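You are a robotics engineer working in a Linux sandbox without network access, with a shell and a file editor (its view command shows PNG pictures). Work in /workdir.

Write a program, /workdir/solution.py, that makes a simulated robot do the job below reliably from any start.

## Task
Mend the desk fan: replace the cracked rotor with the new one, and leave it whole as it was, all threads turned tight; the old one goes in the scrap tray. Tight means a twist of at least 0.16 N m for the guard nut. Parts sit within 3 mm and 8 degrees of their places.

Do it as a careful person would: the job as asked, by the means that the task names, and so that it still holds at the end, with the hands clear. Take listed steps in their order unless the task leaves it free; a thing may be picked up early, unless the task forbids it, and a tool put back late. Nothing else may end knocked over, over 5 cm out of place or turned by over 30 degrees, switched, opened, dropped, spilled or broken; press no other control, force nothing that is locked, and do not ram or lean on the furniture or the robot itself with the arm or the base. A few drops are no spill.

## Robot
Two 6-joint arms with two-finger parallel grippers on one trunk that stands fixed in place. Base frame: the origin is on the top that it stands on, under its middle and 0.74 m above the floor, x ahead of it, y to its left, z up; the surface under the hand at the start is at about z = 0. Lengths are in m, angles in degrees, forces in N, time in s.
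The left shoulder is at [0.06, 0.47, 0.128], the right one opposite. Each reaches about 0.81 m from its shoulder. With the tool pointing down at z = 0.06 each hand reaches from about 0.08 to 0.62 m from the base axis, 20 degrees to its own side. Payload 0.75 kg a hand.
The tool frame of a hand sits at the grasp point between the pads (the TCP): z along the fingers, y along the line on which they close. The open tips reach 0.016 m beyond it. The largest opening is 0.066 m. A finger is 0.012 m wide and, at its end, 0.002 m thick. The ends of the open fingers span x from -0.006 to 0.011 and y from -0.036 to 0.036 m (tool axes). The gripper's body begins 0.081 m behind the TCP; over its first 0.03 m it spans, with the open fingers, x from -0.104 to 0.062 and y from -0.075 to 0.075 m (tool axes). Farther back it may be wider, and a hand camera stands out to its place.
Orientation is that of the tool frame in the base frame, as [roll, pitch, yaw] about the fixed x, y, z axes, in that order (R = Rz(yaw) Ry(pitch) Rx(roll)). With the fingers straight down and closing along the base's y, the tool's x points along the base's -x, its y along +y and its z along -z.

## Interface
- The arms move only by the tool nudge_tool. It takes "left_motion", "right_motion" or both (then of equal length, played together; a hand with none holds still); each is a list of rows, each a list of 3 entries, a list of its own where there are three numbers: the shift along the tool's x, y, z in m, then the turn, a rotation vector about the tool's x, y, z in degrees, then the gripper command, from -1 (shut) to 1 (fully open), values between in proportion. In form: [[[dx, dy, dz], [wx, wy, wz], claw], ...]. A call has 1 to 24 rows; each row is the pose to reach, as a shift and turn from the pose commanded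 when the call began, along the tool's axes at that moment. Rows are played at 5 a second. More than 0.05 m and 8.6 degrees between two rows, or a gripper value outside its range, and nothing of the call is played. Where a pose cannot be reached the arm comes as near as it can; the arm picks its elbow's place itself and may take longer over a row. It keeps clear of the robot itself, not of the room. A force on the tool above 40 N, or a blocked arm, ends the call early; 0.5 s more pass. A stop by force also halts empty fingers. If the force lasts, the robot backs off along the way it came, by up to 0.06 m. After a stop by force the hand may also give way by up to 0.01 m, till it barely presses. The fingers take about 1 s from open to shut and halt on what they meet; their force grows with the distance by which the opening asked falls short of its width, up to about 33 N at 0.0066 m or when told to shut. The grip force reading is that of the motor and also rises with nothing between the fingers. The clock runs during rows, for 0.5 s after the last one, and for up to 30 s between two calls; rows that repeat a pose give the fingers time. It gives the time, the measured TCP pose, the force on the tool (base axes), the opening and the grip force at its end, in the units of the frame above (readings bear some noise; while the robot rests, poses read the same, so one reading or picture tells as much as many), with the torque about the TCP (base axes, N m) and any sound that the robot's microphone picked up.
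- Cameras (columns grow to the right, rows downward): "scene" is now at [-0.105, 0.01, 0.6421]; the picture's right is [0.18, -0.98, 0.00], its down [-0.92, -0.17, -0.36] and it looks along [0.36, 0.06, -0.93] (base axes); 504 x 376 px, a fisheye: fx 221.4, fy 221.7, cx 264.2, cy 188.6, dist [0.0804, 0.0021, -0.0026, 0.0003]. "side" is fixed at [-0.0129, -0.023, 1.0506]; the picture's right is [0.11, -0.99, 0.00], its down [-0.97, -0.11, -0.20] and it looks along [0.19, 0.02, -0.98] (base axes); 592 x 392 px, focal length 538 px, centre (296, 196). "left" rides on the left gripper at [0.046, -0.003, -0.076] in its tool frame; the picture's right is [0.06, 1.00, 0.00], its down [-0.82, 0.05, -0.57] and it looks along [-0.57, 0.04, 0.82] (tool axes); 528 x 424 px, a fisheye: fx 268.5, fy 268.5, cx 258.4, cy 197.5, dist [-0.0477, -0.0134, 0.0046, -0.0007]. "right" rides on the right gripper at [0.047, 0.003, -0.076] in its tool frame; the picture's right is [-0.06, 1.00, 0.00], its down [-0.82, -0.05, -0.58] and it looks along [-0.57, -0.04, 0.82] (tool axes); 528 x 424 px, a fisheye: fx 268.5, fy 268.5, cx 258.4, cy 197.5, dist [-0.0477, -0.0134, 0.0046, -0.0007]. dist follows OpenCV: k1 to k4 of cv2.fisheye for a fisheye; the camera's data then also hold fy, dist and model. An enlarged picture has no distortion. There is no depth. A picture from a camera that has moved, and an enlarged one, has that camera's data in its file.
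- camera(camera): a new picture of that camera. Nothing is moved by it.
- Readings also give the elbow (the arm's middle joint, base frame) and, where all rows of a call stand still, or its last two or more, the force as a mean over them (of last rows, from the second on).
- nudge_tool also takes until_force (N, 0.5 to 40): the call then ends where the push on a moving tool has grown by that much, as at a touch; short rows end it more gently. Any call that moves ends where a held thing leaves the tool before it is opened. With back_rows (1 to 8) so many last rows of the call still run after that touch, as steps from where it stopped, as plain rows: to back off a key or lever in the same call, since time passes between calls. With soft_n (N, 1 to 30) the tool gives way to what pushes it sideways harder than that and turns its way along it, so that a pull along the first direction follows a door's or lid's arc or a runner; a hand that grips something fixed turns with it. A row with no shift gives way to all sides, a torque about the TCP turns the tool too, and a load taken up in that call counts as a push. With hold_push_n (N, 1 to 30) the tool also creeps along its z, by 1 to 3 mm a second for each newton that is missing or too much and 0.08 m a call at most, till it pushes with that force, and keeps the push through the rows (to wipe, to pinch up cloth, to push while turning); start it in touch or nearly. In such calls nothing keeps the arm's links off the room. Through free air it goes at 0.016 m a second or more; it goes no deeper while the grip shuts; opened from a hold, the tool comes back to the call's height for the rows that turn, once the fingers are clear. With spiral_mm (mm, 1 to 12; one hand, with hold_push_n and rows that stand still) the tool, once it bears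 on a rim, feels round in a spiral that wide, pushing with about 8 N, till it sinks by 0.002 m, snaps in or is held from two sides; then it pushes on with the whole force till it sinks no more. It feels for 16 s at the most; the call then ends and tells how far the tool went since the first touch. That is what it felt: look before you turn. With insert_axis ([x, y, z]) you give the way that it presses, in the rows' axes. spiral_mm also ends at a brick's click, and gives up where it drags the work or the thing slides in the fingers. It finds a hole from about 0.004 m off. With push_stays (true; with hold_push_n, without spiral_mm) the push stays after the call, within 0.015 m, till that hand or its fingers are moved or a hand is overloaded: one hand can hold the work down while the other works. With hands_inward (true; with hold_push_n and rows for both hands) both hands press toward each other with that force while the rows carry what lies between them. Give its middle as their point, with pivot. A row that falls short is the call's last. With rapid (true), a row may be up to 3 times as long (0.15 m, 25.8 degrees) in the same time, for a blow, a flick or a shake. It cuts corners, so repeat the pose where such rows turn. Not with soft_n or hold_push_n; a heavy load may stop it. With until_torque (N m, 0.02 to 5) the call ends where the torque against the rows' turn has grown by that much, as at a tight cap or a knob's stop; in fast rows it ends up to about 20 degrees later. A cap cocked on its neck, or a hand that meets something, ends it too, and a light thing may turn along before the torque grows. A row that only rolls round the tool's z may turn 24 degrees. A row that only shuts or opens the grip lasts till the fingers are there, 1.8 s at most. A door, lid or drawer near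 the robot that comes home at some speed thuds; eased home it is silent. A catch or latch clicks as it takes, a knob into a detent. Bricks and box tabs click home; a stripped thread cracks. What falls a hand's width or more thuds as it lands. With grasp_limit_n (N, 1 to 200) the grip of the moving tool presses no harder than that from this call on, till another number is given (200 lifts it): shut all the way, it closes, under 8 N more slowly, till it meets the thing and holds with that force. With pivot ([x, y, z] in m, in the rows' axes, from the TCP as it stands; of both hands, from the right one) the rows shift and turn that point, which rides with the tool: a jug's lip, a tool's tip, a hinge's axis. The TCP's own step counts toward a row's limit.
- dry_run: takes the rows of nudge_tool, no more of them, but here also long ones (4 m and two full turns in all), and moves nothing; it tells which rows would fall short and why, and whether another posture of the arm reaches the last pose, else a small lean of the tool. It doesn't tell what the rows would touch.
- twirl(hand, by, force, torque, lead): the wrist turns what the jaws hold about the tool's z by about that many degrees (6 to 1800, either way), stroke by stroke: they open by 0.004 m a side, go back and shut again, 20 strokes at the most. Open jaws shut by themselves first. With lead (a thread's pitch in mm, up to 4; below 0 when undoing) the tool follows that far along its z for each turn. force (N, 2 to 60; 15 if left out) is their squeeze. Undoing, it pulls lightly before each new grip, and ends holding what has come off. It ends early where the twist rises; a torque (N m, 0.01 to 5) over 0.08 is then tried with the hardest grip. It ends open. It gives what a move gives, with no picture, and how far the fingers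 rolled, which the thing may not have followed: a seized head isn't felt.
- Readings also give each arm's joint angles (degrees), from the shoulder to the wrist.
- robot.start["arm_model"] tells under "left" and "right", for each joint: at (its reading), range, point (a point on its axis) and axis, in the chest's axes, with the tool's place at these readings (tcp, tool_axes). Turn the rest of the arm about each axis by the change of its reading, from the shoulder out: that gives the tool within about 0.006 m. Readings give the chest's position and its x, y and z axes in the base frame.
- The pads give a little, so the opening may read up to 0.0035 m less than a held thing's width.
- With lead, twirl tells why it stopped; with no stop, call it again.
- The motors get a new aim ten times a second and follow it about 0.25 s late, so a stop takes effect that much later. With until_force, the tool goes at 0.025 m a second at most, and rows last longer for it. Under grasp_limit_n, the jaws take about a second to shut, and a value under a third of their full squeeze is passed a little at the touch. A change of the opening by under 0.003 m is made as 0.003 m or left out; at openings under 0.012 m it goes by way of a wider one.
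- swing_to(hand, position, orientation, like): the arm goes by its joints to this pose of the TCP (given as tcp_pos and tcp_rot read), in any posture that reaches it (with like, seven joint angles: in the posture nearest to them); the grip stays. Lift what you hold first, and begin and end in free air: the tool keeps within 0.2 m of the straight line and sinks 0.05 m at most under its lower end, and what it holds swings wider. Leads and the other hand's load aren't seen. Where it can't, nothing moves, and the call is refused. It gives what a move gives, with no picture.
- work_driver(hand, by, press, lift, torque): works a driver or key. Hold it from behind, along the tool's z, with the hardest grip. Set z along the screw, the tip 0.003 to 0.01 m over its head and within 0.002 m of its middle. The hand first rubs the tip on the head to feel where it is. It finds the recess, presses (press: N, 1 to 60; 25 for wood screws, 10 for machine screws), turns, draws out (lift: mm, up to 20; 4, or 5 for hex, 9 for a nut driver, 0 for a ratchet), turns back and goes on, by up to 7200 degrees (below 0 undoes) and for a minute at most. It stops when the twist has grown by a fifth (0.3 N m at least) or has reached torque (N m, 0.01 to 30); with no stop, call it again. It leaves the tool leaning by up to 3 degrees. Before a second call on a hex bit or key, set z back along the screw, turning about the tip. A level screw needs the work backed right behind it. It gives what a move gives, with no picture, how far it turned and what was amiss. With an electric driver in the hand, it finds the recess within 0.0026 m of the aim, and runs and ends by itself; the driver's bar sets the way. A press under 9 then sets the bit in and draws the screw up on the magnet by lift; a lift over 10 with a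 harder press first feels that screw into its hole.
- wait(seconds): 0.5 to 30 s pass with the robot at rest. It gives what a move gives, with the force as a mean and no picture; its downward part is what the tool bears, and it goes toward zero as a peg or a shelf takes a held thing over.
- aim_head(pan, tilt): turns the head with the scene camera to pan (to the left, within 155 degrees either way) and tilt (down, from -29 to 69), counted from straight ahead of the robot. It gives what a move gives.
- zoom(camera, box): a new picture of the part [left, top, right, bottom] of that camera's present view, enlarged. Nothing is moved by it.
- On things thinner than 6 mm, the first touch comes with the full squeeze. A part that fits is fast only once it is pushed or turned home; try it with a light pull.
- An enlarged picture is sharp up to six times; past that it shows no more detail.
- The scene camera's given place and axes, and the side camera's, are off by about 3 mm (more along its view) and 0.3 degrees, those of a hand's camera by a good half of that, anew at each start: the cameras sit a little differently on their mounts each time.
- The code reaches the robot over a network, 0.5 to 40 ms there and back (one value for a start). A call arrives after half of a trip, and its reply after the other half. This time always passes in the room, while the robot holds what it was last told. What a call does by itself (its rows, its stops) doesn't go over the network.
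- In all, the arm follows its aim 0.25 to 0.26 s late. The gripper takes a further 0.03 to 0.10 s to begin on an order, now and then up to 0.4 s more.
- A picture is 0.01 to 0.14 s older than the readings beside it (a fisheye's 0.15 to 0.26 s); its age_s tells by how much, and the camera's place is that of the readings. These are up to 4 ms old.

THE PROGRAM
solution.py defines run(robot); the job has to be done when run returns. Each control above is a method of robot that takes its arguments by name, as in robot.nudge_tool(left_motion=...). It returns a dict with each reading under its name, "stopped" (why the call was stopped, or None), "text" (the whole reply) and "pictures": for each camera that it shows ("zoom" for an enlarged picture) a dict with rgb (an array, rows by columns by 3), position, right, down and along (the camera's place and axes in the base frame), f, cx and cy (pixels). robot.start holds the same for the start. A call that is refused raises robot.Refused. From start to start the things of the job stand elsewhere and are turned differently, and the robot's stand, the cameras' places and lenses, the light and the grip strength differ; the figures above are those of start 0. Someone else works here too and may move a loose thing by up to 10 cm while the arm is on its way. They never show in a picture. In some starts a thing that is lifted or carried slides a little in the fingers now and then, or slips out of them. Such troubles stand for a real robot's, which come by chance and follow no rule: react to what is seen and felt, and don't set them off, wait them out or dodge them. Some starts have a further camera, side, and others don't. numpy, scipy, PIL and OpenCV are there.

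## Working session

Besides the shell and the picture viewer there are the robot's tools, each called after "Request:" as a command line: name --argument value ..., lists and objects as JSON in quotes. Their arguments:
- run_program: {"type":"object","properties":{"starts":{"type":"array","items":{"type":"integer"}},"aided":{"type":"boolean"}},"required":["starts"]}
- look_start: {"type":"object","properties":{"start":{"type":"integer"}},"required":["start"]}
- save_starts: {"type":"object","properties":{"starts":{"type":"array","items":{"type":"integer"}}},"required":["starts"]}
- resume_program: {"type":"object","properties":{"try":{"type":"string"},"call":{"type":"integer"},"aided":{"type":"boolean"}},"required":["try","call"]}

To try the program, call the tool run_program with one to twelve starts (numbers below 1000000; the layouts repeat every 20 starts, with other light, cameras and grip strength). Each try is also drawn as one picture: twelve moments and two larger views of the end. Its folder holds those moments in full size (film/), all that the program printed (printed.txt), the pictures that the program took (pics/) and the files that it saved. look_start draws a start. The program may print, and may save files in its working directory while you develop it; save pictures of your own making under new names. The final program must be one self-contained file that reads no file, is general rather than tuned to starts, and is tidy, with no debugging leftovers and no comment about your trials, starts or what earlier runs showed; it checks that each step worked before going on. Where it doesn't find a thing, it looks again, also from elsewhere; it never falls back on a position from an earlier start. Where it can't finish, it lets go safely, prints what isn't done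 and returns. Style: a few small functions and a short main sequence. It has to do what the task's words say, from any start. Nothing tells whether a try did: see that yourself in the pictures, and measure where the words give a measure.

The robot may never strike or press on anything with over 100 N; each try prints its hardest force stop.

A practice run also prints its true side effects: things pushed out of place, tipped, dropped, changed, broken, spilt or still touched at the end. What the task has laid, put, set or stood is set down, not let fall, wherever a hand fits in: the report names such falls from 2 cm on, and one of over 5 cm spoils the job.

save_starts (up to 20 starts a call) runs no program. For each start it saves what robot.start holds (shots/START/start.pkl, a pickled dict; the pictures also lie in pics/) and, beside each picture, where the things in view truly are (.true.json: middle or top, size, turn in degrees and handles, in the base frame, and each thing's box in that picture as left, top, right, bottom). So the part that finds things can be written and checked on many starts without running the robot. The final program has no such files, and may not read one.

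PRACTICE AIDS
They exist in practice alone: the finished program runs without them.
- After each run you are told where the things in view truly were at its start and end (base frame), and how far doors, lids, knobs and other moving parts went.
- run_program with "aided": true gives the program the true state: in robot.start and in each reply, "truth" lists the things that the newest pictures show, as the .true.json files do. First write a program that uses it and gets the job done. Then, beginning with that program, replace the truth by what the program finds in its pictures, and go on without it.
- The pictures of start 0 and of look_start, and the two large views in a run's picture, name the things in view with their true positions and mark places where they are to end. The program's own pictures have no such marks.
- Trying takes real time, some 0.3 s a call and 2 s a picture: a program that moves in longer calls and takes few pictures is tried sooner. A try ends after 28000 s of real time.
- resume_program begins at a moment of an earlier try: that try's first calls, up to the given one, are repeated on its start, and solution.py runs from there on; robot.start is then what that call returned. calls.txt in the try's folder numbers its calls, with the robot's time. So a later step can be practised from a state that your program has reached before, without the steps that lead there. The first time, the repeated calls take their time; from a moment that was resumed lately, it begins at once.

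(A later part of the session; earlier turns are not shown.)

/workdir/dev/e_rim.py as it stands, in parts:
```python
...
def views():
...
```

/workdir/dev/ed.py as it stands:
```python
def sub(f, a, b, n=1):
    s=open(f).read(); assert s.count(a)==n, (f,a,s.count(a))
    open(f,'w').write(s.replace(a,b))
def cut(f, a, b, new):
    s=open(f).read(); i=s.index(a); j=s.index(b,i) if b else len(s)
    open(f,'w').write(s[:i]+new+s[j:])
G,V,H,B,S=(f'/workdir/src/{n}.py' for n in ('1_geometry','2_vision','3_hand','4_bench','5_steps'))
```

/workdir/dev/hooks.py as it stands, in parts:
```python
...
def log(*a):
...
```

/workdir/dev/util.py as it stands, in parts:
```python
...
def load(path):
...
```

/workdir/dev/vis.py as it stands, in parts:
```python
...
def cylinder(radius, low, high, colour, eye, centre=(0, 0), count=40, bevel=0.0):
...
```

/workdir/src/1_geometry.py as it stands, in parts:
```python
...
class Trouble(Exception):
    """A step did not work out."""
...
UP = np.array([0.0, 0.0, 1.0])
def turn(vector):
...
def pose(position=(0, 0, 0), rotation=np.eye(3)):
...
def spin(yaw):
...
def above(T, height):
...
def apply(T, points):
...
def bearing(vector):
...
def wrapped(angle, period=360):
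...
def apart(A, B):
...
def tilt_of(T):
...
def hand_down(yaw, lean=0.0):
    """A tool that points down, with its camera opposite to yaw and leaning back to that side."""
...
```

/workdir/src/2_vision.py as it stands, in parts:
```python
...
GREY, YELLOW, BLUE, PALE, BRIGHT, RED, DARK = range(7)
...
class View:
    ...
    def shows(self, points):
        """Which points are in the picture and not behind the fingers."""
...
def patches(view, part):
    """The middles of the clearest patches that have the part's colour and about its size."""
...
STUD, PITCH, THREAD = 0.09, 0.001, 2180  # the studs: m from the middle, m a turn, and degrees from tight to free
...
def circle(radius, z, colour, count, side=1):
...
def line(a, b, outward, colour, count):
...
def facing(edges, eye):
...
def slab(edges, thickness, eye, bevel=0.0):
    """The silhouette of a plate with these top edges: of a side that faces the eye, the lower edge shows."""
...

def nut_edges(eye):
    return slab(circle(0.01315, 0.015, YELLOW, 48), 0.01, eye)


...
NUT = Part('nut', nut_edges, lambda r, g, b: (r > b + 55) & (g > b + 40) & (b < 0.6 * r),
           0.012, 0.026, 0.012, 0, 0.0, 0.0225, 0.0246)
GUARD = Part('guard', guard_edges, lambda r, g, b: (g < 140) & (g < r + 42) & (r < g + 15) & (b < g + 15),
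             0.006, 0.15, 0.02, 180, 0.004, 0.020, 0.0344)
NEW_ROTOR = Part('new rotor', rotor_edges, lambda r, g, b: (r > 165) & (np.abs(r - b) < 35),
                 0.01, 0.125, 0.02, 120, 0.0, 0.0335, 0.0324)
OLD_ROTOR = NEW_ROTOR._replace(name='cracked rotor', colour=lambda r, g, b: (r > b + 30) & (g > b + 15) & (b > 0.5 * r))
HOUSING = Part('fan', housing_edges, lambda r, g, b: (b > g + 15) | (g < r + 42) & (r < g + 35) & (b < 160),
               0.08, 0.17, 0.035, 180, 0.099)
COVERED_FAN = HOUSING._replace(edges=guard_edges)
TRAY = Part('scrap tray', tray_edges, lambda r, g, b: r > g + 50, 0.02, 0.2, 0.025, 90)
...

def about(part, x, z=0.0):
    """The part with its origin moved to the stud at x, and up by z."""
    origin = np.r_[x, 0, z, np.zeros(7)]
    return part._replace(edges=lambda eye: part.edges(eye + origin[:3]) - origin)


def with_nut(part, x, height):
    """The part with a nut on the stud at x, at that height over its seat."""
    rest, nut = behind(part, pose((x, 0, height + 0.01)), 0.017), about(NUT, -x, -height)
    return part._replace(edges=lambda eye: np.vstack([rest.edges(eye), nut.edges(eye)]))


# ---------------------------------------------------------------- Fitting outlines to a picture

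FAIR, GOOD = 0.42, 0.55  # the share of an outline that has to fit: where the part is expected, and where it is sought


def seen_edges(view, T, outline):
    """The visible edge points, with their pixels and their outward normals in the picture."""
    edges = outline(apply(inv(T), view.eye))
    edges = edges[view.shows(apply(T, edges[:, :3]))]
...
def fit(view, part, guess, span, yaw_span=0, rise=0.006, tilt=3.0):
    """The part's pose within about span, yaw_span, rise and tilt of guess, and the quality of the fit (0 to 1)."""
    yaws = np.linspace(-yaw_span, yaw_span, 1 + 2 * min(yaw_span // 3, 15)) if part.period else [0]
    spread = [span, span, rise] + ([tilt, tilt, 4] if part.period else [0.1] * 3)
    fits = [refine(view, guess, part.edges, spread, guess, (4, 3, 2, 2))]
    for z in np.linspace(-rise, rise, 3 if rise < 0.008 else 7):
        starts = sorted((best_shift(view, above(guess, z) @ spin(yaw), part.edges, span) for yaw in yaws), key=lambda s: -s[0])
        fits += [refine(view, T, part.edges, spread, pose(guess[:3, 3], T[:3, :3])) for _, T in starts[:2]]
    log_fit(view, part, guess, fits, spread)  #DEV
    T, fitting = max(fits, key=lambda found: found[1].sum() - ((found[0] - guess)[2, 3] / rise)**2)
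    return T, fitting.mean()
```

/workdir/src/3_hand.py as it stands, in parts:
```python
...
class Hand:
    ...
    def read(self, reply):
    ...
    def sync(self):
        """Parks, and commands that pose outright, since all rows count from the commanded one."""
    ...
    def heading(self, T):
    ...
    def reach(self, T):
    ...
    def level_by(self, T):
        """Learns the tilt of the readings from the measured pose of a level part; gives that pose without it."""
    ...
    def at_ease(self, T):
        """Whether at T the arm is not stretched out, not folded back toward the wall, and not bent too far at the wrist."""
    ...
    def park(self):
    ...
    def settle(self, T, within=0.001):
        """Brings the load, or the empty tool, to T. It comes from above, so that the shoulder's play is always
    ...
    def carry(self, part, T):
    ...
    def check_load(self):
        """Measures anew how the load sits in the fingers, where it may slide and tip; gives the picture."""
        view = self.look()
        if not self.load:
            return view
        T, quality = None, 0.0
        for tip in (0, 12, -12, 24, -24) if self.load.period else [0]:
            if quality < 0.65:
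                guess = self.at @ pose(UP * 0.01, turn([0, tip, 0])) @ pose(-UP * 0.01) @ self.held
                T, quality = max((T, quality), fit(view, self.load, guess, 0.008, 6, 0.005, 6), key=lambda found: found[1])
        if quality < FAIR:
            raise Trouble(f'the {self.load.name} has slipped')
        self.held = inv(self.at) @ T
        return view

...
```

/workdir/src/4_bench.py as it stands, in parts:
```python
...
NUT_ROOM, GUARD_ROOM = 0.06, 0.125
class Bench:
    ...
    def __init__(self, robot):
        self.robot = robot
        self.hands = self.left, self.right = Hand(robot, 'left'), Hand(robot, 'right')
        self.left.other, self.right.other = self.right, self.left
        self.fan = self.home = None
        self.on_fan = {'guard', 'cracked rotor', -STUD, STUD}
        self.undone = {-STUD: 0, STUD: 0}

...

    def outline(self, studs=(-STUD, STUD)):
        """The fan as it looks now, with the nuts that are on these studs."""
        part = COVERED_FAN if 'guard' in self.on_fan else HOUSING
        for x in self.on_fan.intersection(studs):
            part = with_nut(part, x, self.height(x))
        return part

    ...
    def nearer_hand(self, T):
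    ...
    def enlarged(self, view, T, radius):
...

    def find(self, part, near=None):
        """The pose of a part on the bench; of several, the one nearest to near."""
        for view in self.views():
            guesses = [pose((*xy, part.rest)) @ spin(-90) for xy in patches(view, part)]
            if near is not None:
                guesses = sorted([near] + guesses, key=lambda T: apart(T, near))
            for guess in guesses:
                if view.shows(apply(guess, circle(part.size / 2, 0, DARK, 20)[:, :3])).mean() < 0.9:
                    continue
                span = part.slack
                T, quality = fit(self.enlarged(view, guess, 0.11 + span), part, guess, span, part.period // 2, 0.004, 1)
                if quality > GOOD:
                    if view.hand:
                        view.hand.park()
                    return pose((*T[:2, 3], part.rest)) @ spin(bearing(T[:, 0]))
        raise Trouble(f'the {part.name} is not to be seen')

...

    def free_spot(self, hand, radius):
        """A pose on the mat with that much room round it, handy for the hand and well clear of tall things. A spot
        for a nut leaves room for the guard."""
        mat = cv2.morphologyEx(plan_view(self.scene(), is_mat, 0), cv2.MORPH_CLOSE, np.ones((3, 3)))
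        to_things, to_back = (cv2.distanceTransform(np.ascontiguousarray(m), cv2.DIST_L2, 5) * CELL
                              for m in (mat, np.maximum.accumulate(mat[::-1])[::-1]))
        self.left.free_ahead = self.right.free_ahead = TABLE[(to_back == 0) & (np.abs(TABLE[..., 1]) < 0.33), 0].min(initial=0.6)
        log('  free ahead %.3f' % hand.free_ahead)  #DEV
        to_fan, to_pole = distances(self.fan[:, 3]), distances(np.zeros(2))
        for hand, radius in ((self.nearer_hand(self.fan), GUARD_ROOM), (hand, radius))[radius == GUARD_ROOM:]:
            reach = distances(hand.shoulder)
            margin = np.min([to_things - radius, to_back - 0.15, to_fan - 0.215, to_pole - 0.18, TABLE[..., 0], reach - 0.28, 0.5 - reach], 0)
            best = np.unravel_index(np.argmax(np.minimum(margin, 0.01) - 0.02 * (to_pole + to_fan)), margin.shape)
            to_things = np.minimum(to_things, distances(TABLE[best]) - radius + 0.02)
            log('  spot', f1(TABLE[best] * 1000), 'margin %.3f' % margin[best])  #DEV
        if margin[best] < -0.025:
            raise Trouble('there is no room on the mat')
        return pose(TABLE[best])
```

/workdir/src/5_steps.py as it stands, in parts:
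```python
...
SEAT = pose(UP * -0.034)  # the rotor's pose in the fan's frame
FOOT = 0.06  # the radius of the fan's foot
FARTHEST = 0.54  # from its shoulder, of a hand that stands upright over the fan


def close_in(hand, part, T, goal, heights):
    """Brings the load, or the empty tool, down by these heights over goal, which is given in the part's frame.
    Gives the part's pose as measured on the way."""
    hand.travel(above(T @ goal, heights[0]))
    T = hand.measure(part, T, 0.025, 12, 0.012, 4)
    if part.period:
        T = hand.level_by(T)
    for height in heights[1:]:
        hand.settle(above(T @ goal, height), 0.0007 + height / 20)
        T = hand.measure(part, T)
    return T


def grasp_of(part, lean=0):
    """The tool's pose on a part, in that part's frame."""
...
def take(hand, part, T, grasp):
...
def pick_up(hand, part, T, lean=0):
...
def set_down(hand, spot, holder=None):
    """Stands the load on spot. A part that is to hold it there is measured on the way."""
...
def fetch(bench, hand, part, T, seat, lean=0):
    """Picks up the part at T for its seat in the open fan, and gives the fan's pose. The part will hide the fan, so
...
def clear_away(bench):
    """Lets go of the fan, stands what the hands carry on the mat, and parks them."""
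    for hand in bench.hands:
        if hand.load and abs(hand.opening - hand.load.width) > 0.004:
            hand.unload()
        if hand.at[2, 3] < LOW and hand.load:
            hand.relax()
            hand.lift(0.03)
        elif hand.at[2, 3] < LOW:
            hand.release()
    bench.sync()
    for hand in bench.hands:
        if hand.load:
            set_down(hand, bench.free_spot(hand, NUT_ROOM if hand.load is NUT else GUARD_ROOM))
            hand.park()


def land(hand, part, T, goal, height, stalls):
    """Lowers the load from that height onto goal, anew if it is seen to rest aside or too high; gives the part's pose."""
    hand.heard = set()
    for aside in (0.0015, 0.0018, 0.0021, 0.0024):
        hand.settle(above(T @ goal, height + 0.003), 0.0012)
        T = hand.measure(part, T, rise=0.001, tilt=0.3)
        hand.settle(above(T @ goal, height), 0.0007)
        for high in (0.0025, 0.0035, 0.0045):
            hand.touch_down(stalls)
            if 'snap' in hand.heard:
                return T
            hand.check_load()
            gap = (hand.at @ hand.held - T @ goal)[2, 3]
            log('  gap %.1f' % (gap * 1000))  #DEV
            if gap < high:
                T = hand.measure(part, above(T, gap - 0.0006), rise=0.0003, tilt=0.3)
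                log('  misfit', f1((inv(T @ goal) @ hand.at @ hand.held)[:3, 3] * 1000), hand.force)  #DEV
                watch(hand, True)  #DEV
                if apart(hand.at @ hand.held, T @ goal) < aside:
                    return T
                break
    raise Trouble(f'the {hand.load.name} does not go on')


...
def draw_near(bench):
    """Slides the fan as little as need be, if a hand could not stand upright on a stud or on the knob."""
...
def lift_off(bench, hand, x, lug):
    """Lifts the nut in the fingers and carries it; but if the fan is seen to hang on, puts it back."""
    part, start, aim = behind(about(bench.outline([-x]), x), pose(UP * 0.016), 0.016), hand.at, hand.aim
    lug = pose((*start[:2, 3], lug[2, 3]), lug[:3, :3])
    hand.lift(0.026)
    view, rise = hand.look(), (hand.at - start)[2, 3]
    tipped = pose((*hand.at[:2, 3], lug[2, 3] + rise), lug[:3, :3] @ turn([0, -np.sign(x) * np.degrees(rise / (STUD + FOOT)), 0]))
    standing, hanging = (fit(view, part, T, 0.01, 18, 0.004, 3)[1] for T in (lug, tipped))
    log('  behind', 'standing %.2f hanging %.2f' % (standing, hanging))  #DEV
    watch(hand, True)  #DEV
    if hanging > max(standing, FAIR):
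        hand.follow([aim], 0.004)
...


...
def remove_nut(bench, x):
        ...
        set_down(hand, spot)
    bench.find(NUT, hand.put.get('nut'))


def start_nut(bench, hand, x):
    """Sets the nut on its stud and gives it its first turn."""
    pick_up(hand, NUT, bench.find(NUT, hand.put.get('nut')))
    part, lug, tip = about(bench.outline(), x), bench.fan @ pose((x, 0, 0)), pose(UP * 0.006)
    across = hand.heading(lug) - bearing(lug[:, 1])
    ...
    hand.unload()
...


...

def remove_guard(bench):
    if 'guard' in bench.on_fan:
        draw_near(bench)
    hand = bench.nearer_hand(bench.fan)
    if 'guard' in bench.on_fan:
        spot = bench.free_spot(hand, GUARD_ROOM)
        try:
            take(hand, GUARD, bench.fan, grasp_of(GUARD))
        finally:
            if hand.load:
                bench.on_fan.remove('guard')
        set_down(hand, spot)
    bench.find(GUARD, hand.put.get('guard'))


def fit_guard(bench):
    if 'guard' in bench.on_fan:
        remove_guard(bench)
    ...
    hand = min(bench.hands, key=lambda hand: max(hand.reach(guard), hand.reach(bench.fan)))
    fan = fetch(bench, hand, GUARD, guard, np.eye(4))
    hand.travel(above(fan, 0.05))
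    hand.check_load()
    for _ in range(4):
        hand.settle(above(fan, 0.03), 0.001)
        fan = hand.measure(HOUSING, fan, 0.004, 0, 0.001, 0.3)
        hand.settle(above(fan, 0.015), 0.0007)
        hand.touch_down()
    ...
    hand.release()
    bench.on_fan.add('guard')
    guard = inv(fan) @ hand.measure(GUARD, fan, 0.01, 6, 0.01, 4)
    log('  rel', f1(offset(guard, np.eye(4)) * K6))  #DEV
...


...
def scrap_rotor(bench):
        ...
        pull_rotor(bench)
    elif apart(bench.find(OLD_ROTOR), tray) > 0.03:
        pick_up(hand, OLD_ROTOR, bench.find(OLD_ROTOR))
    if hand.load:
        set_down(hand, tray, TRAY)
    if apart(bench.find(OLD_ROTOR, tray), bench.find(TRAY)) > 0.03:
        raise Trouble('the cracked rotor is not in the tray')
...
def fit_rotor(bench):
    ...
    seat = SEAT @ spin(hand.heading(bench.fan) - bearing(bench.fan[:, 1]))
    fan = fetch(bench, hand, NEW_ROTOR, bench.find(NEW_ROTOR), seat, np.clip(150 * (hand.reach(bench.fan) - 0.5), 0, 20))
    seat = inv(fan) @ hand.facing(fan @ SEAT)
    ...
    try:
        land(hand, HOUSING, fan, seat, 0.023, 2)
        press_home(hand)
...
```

```bash
cd /workdir && python3 - <<'E'
exec(open('dev/ed.py').read())
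# vision
sub(V, """def nut_edges(eye):
    return slab(circle(0.01315, 0.015, YELLOW, 48), 0.01, eye)
""", """def drum(eye, radius, bottom, top):
    \"\"\"The silhouette of a yellow cylinder round the z axis, from any side.\"\"\"
    rims, ends = np.vstack([circle(radius, z, YELLOW, int(3700 * radius)) for z in (bottom, top)]), np.repeat([-1, 1], int(3700 * radius))
    shown = facing(rims, eye) != (ends * (eye[2] - rims[:, 2]) > 0)
    rims[:, 8] = ends
    across, count = radius * np.cross(UP, eye) / norm(eye[:2]), int(800 * (top - bottom) * (norm(eye[:2]) / norm(eye))**4)
    return np.vstack([rims[shown], *(line(side + UP * bottom, side + UP * top, side / radius, YELLOW, count) for side in (across, -across))])


def beside(edges, eye, radius, bottom, top):
    \"\"\"The edge points that are seen neither before nor behind that cylinder.\"\"\"
    rays = edges[:, :3] + np.linspace(-0.02, 0.02, 41)[:, None, None] * (edges[:, :3] - eye) / norm(eye)
    return edges[~np.any((norm(rays[..., :2], axis=-1) < radius + 0.0005) & (rays[..., 2] > bottom) & (rays[..., 2] < top), 0)]


def nut_edges(eye):
    disc, skirt = (0.01315, 0.005, 0.015), (0.0078, 0.0, 0.005)
    bore = circle(0.0031, 0.0153 * (eye[2] > 0), YELLOW, 16 * (abs(eye[2]) > 0.4 * norm(eye)), -1)
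    return np.vstack([beside(drum(eye, *disc), eye, *skirt), beside(drum(eye, *skirt), eye, *disc), bore])
""")
cut(V, "def about(part, x, z=0.0):", "def with_nut", '''def placed(part, T):
    """The part with its outline moved to T."""
    def edges(eye):
        table = part.edges(apply(inv(T), eye))
        return np.hstack([apply(T, table[:, :3]), table[:, 3:6] @ T[:3, :3].T, table[:, 6:9] @ T[:3, :3].T, table[:, 9:]])
    return part._replace(edges=edges)


def about(part, x):
    """The part with its origin moved to the stud at x."""
    return placed(part, pose((-x, 0, 0)))


''')
sub(V, "about(NUT, -x, -height)", "placed(NUT, pose((x, 0, height)))")
sub(V, """np.vstack([rest.edges(eye), nut.edges(eye)]))
""", """np.vstack([rest.edges(eye), nut.edges(eye)]))


def tipped(degrees):
    return pose(rotation=turn([degrees, 0, 0])) @ pose(-UP * 0.01)


# A nut lies upright, on its edge or on its head, each a quarter turn on from the last.
NUT_LIES = [NUT, placed(NUT, tipped(90))._replace(period=360, rest=0.013, grip=0.012),
            placed(NUT, tipped(180))._replace(rest=0.005, grip=0.015)]
""")
sub(V, "    spread = [span, span, rise] + ([tilt, tilt, 4] if part.period else [0.1] * 3)\n",
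       "    spread = [span, span, rise] + [tilt if part.size > BROAD else 0.1] * 2 + [4 if part.period else 0.1]\n")
sub(V, "and where it is sought\n", "and where it is sought\nBROAD = 0.1  # the size from which an outline shows a part's tilt\n")
sub(H, "if self.load.period else [0]", "if self.load.size > BROAD else [0]")
# bench
sub(B, """        self.on_fan = {'guard', 'cracked rotor', -STUD, STUD}
""", """        self.covered, self.on_fan = True, {'cracked rotor', -STUD, STUD}
""")
sub(B, """    def outline(self, studs=(-STUD, STUD)):
        \"\"\"The fan as it looks now, with the nuts that are on these studs.\"\"\"
        part = COVERED_FAN if 'guard' in self.on_fan else HOUSING
""", """    def outline(self, part=COVERED_FAN, studs=(-STUD, STUD)):
        \"\"\"The fan with the nuts that are on these studs.\"\"\"
""")
cut(B, "    def find(self, part, near=None):", "    def free_spot", '''    def match(self, view, shapes, place):
        """Which of these shapes of a part fits best near that place: (quality, shape, pose)."""
        close, best = self.enlarged(view, place, 0.11 + shapes[0].slack), (0.0, None, None)
        for shape in shapes:
            if best[0] < 0.9:
                guess = pose((*place[:2, 3], max(place[2, 3], shape.rest))) @ spin(bearing(place[:, 0]))
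                T, quality = fit(close, shape, guess, shape.slack, shape.period // 2, 0.004, 1)
                if quality > best[0] + 0.05:
                    best = quality, shape, pose((*T[:2, 3], guess[2, 3])) @ spin(bearing(T[:, 0]))
        return best

    def search(self, shapes, likely=(), hand=None):
        """Which of these shapes of a part is seen on the bench, within that hand's reach, and its pose. It is sought
        where it was put, at the likely places, and wherever its colour shows."""
        part = shapes[0]
        likely = [h.put[part.name] for h in self.hands if part.name in h.put and hand in (h, None)] + list(likely)
        for view in self.views():
            for place in likely + [pose((*xy, part.rest)) @ spin(-90) for xy in patches(view, part)]:
                in_sight = view.shows(apply(place, circle(part.size / 2, 0, DARK, 20)[:, :3])).mean() >= 0.9
                if in_sight and (not hand or hand.reach(place) < 0.68):
                    quality, shape, T = self.match(view, shapes, place)
                    if quality > GOOD:
                        self.park()
                        return shape, T
        raise Trouble(f'the {part.name} is not to be seen')

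    def find(self, part, *likely):
        return self.search([part], likely)[1]

    def find_fan(self):
        """Finds the fan, and sees whether its guard is on."""
        self.sync()
        shapes = [self.outline(COVERED_FAN), self.outline(HOUSING)]
        shape, fan = self.search(shapes, [] if self.fan is None else [self.fan])
        along = [0, -1, 0, 0] if self.fan is None else self.fan[:, 0]
        self.covered, self.fan = shape is shapes[0], fan if fan[:, 0] @ along > 0 else fan @ spin(180)
        self.home = self.fan if self.home is None else self.home

''')
# steps
sub(S, "    if part.period:\n        T = hand.level_by(T)", "    if part.size > BROAD:\n        T = hand.level_by(T)")
sub(S, "NUT_ROOM if hand.load is NUT else GUARD_ROOM", "GUARD_ROOM if hand.load.size > BROAD else NUT_ROOM")
sub(S, "bench.outline([-x])", "bench.outline(studs=[-x])")
sub(S, "    bench.find(NUT, hand.put.get('nut'))\n\n", """    if bench.search(NUT_LIES, [bench.fan @ pose((x, 0, 0.006))], hand)[1][2, 3] > 0.05:
        bench.on_fan.add(x)
        raise Trouble('the nut has fallen back onto its stud')


def handy(bench, hand, T):
    \"\"\"Whether the tool at T suits the arm and keeps clear of the fan.\"\"\"
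    points = apply(T, BULK)
    clear = np.all((points[:, 2] > 0.105) | (norm(points[:, :2] - bench.fan[:2, 3], axis=1) > 0.105))
    return clear and hand.at_ease(T) and abs(wrapped(hand.heading(T) - bearing(-T[:, 0]))) < 140


def pick_up_nut(bench, hand, x):
    \"\"\"Picks up the nut from straight above. If it has fallen over or is hard to reach, the hand first takes it
    leaning, and lets it go on a free spot, tipped as near upright as it can.\"\"\"
    for _ in range(4):
        lie, T = bench.search(NUT_LIES, [bench.fan @ pose((x, 0, 0.006))], hand)
        T, yaws = (T, (0, 180)) if lie.period else (T @ spin(hand.heading(T) - bearing(T[:, 1])), (0, 45, -45, 90, -90, 135, -135))
        ways = [(spin(yaw) @ grasp_of(lie, lean), lean, end) for lean in (0, 33, -33) for yaw in yaws for end in (lean, 0, 47)]
        ways = [(grasp, lean, pose(rotation=(hand_down(0, end) @ inv(grasp))[:3, :3])) for grasp, lean, end in ways if handy(bench, hand, T @ grasp)]
        if not ways:
            raise Trouble('the nut lies out of reach')
        grasp, lean, tip = min(ways, key=lambda way: round(tilt_of(way[2] @ tipped(90 * NUT_LIES.index(lie)))))
        log('  lie', NUT_LIES.index(lie), 'lean', lean, 'left %.0f' % tilt_of(tip @ tipped(90 * NUT_LIES.index(lie))))  #DEV
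        if lie is NUT and not lean:
            return take(hand, NUT, T, grasp)
        spot = bench.free_spot(hand, GUARD_ROOM)
        take(hand, lie, T, grasp)
        hand.carry(placed(lie, tip), hand.at @ hand.held @ inv(tip))
        set_down(hand, spot)
    raise Trouble('the nut does not stay upright')

""")
sub(S, "    pick_up(hand, NUT, bench.find(NUT, hand.put.get('nut')))\n", "    pick_up_nut(bench, hand, x)\n")
sub(S, "FARTHEST = 0.54  # from its shoulder, of a hand that stands upright over the fan\n", """FARTHEST = 0.54  # from its shoulder, of a hand that stands upright over the fan
BULK = np.array([*product(np.linspace(-0.104, 0.062, 5), (-0.075, 0, 0.075), [-0.066]), (0, 0.03, 0.01), (0, -0.03, 0.01)])  # of a gripper
PROBES = np.array([(0, 0, 0), (1, 0, 0), (-0.5, 0.87, 0), (-0.5, -0.87, 0)])  # the ways to feel for a fit
""")
cut(S, "def remove_guard(bench):", "    fan = fetch(bench, hand, GUARD", '''def remove_guard(bench):
    if bench.covered:
        draw_near(bench)
        hand = bench.nearer_hand(bench.fan)
        spot = bench.free_spot(hand, GUARD_ROOM)
        take(hand, GUARD, bench.fan, grasp_of(GUARD))
        set_down(hand, spot)
    bench.find(GUARD)


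def fit_guard(bench):
    if bench.covered:
        remove_guard(bench)
        bench.find_fan()
    guard = bench.find(GUARD)
    hand = min(bench.hands, key=lambda hand: max(hand.reach(guard), hand.reach(bench.fan)))
''')
sub(S, """    for _ in range(4):
        hand.settle(above(fan, 0.03), 0.001)
""", """    for probe in 0.001 * PROBES:
        hand.settle(above(fan, 0.03), 0.001)
""")
sub(S, "hand.settle(above(fan, 0.015), 0.0007)", "hand.settle(above(fan @ pose(probe), 0.015), 0.0007)")
sub(S, "    bench.on_fan.add('guard')\n", "")
sub(S, """def land(hand, part, T, goal, height, stalls):
    \"\"\"Lowers the load from that height onto goal, anew if it is seen to rest aside or too high; gives the part's pose.\"\"\"
    hand.heard = set()
    for aside in (0.0015, 0.0018, 0.0021, 0.0024):
""", """def land(hand, part, T, goal, height, stalls, doubt=0.0):
    \"\"\"Lowers the load from that height onto goal, and gives the part's pose. If the load is seen to rest aside or too
    high, it is lowered anew, off to one side by doubt.\"\"\"
    hand.heard = set()
    for aside, probe in zip((0.0015, 0.0018, 0.0021, 0.0024), doubt * PROBES):
""")
sub(S, "hand.settle(above(T @ goal, height), 0.0007)", "hand.settle(above(T @ goal @ pose(probe), height), 0.0007)")
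sub(S, "T @ goal) < aside:", "T @ goal) < aside + doubt:")
sub(S, "land(hand, HOUSING, fan, seat, 0.023, 2)", "land(hand, HOUSING, fan, seat, 0.023, 2, 0.002)")
sub(S, """    elif apart(bench.find(OLD_ROTOR), tray) > 0.03:
        pick_up(hand, OLD_ROTOR, bench.find(OLD_ROTOR))
""", """    elif apart(rotor := bench.find(OLD_ROTOR, above(bench.fan @ SEAT, 0.008)), tray) > 0.03:
        pick_up(hand, OLD_ROTOR, rotor)
""")
sub(S, "bench.find(OLD_ROTOR, tray), bench.find(TRAY)", "bench.find(OLD_ROTOR), bench.find(TRAY)")
sub(S, "bench.find(NEW_ROTOR), seat", "bench.find(NEW_ROTOR, above(bench.fan @ SEAT, 0.008)), seat")
E
grep -n "on_fan\|outline(" src/*.py; cat dev/x_creep.py; cat dev/mk.py
```

```text
src/2_vision.py:265:    edges = outline(apply(inv(T), view.eye))
src/4_bench.py:14:        self.covered, self.on_fan = True, {'cracked rotor', -STUD, STUD}
src/4_bench.py:21:    def outline(self, part=COVERED_FAN, studs=(-STUD, STUD)):
src/4_bench.py:23:        for x in self.on_fan.intersection(studs):
src/4_bench.py:95:        shapes = [self.outline(COVERED_FAN), self.outline(HOUSING)]
src/5_steps.py:120:    hand.settle(close_in(hand, bench.outline(), bench.fan, grasp, (0.06, 0.02)) @ grasp)
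src/5_steps.py:153:    part, start, aim = behind(about(bench.outline(studs=[-x]), x), pose(UP * 0.016), 0.016), hand.at, hand.aim
src/5_steps.py:165:    bench.on_fan.remove(x)
src/5_steps.py:172:    lug = close_in(hand, about(bench.outline(), x), bench.fan @ pose((x, 0, 0)), grasp, (0.06, 0.025))
src/5_steps.py:174:        bench.on_fan.remove(x)
src/5_steps.py:211:    if x in bench.on_fan:
src/5_steps.py:221:        bench.on_fan.add(x)
src/5_steps.py:256:    part, lug, tip = about(bench.outline(), x), bench.fan @ pose((x, 0, 0)), pose(UP * 0.006)
src/5_steps.py:265:    bench.on_fan.add(x)
src/5_steps.py:274:    lug = (reach_nut if x in bench.on_fan else start_nut)(bench, hand, x)
src/5_steps.py:367:    bench.on_fan.remove('cracked rotor')
src/5_steps.py:378:    if 'cracked rotor' in bench.on_fan:
src/5_steps.py:400:    if 'new rotor' in bench.on_fan:
src/5_steps.py:415:            bench.on_fan.add('new rotor')
def fan_true():
    TAPE.camera(camera='scene')
    f = [t for t in TAPE.truth if t['name'] == 'desk fan'][0]
    return np.r_[np.array(f['centre'][:2]) * 1000, f['yaw']]
def stroke(hand, degrees, grip=FIRM, press=0, rate=22):
    hand.spread(NUT.width + 0.013)
    nut = hand.at[:3, 3] - UP * NUT.grip
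    hand.follow([hand.raised(hand.aim, 2.5)])
    hand.roll((140 if degrees > 0 else -WOUND) - degrees - hand.wound)
    nut = hand.measure(NUT, pose(nut) @ spin(bearing(hand.at[:, 0])), 0.008, rise=0.006)
    hand.settle(above(nut, NUT.grip) @ hand_down(180) @ pose(-ROLL_AXIS))
    hand.shut(NUT.width, grip)
    z = hand.at[2, 3]
    if press: hand.follow([hand.pushing(hand.aim, press)])
    hand.roll(degrees, rate, PITCH)
    f = [t for t in TAPE.robot.camera(camera='scene')['truth'] if t['name'] == 'desk fan'][0]
    log('  stroke', degrees, 'dz %.1f' % (1000 * (hand.at[2, 3] - z)), 'twist %.2f' % hand.twist, 'tilt', f['tilt'], f['centre'], f['yaw'], hand.force)
    if press: hand.follow([hand.pushing(hand.aim, -press)])
def remove_nut(bench, x):
    hand = bench.right if x > 0 else bench.left
    bench.free_spot(hand, NUT_ROOM)
    lug = reach_nut(bench, hand, x)
    stroke(hand, -330)
    for kw in VARIANTS:
        a = fan_true(); stroke(hand, -305, **kw); stroke(hand, -305, **kw); b = fan_true(); stroke(hand, 305, **kw); stroke(hand, 305, **kw); c = fan_true()
        log('CREEP', kw, 'undo', f1(b - a), 'do', f1(c - b))
    hand.release()
    raise SystemExit
STEPS = (('left', remove_nut, -STUD),)
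def attempt(bench, name, step, *details):
    return works(bench, name, Bench.find_fan) and works(bench, name, step, *details)
VARIANTS = [dict(press=-3), dict(press=-6), {}, dict(press=-9), dict(press=3)]
"""mk.py [final | RUN STEP] [stop=N]: builds solution.py"""
import sys, glob, re, pickle
args = [a for a in sys.argv[1:] if '=' not in a]; opts = [a for a in sys.argv[1:] if '=' in a]
text = '\n\n'.join(open(f).read() for f in sorted(glob.glob('/workdir/src/*.py')))
if args == ['final']:
    text = ''.join(l for l in text.splitlines(True) if not l.rstrip().endswith('#DEV'))
else:
    text += '\n\n' + open('/workdir/dev/hooks.py').read()
    if args:
        run = glob.glob(f'/workdir/runs/{args[0]}')[0].split('/')[-1]
        text += f'RESUME = {run!r}, {args[1]}\n'
        print('resume', run, 'call', pickle.load(open(f'/workdir/runs/{run}/state{args[1]}.pkl', 'rb'))[0])
    for o in opts: text += o + '\n'
compile(text, 'solution.py', 'exec')
open('/workdir/solution.py', 'w').write(text)
```

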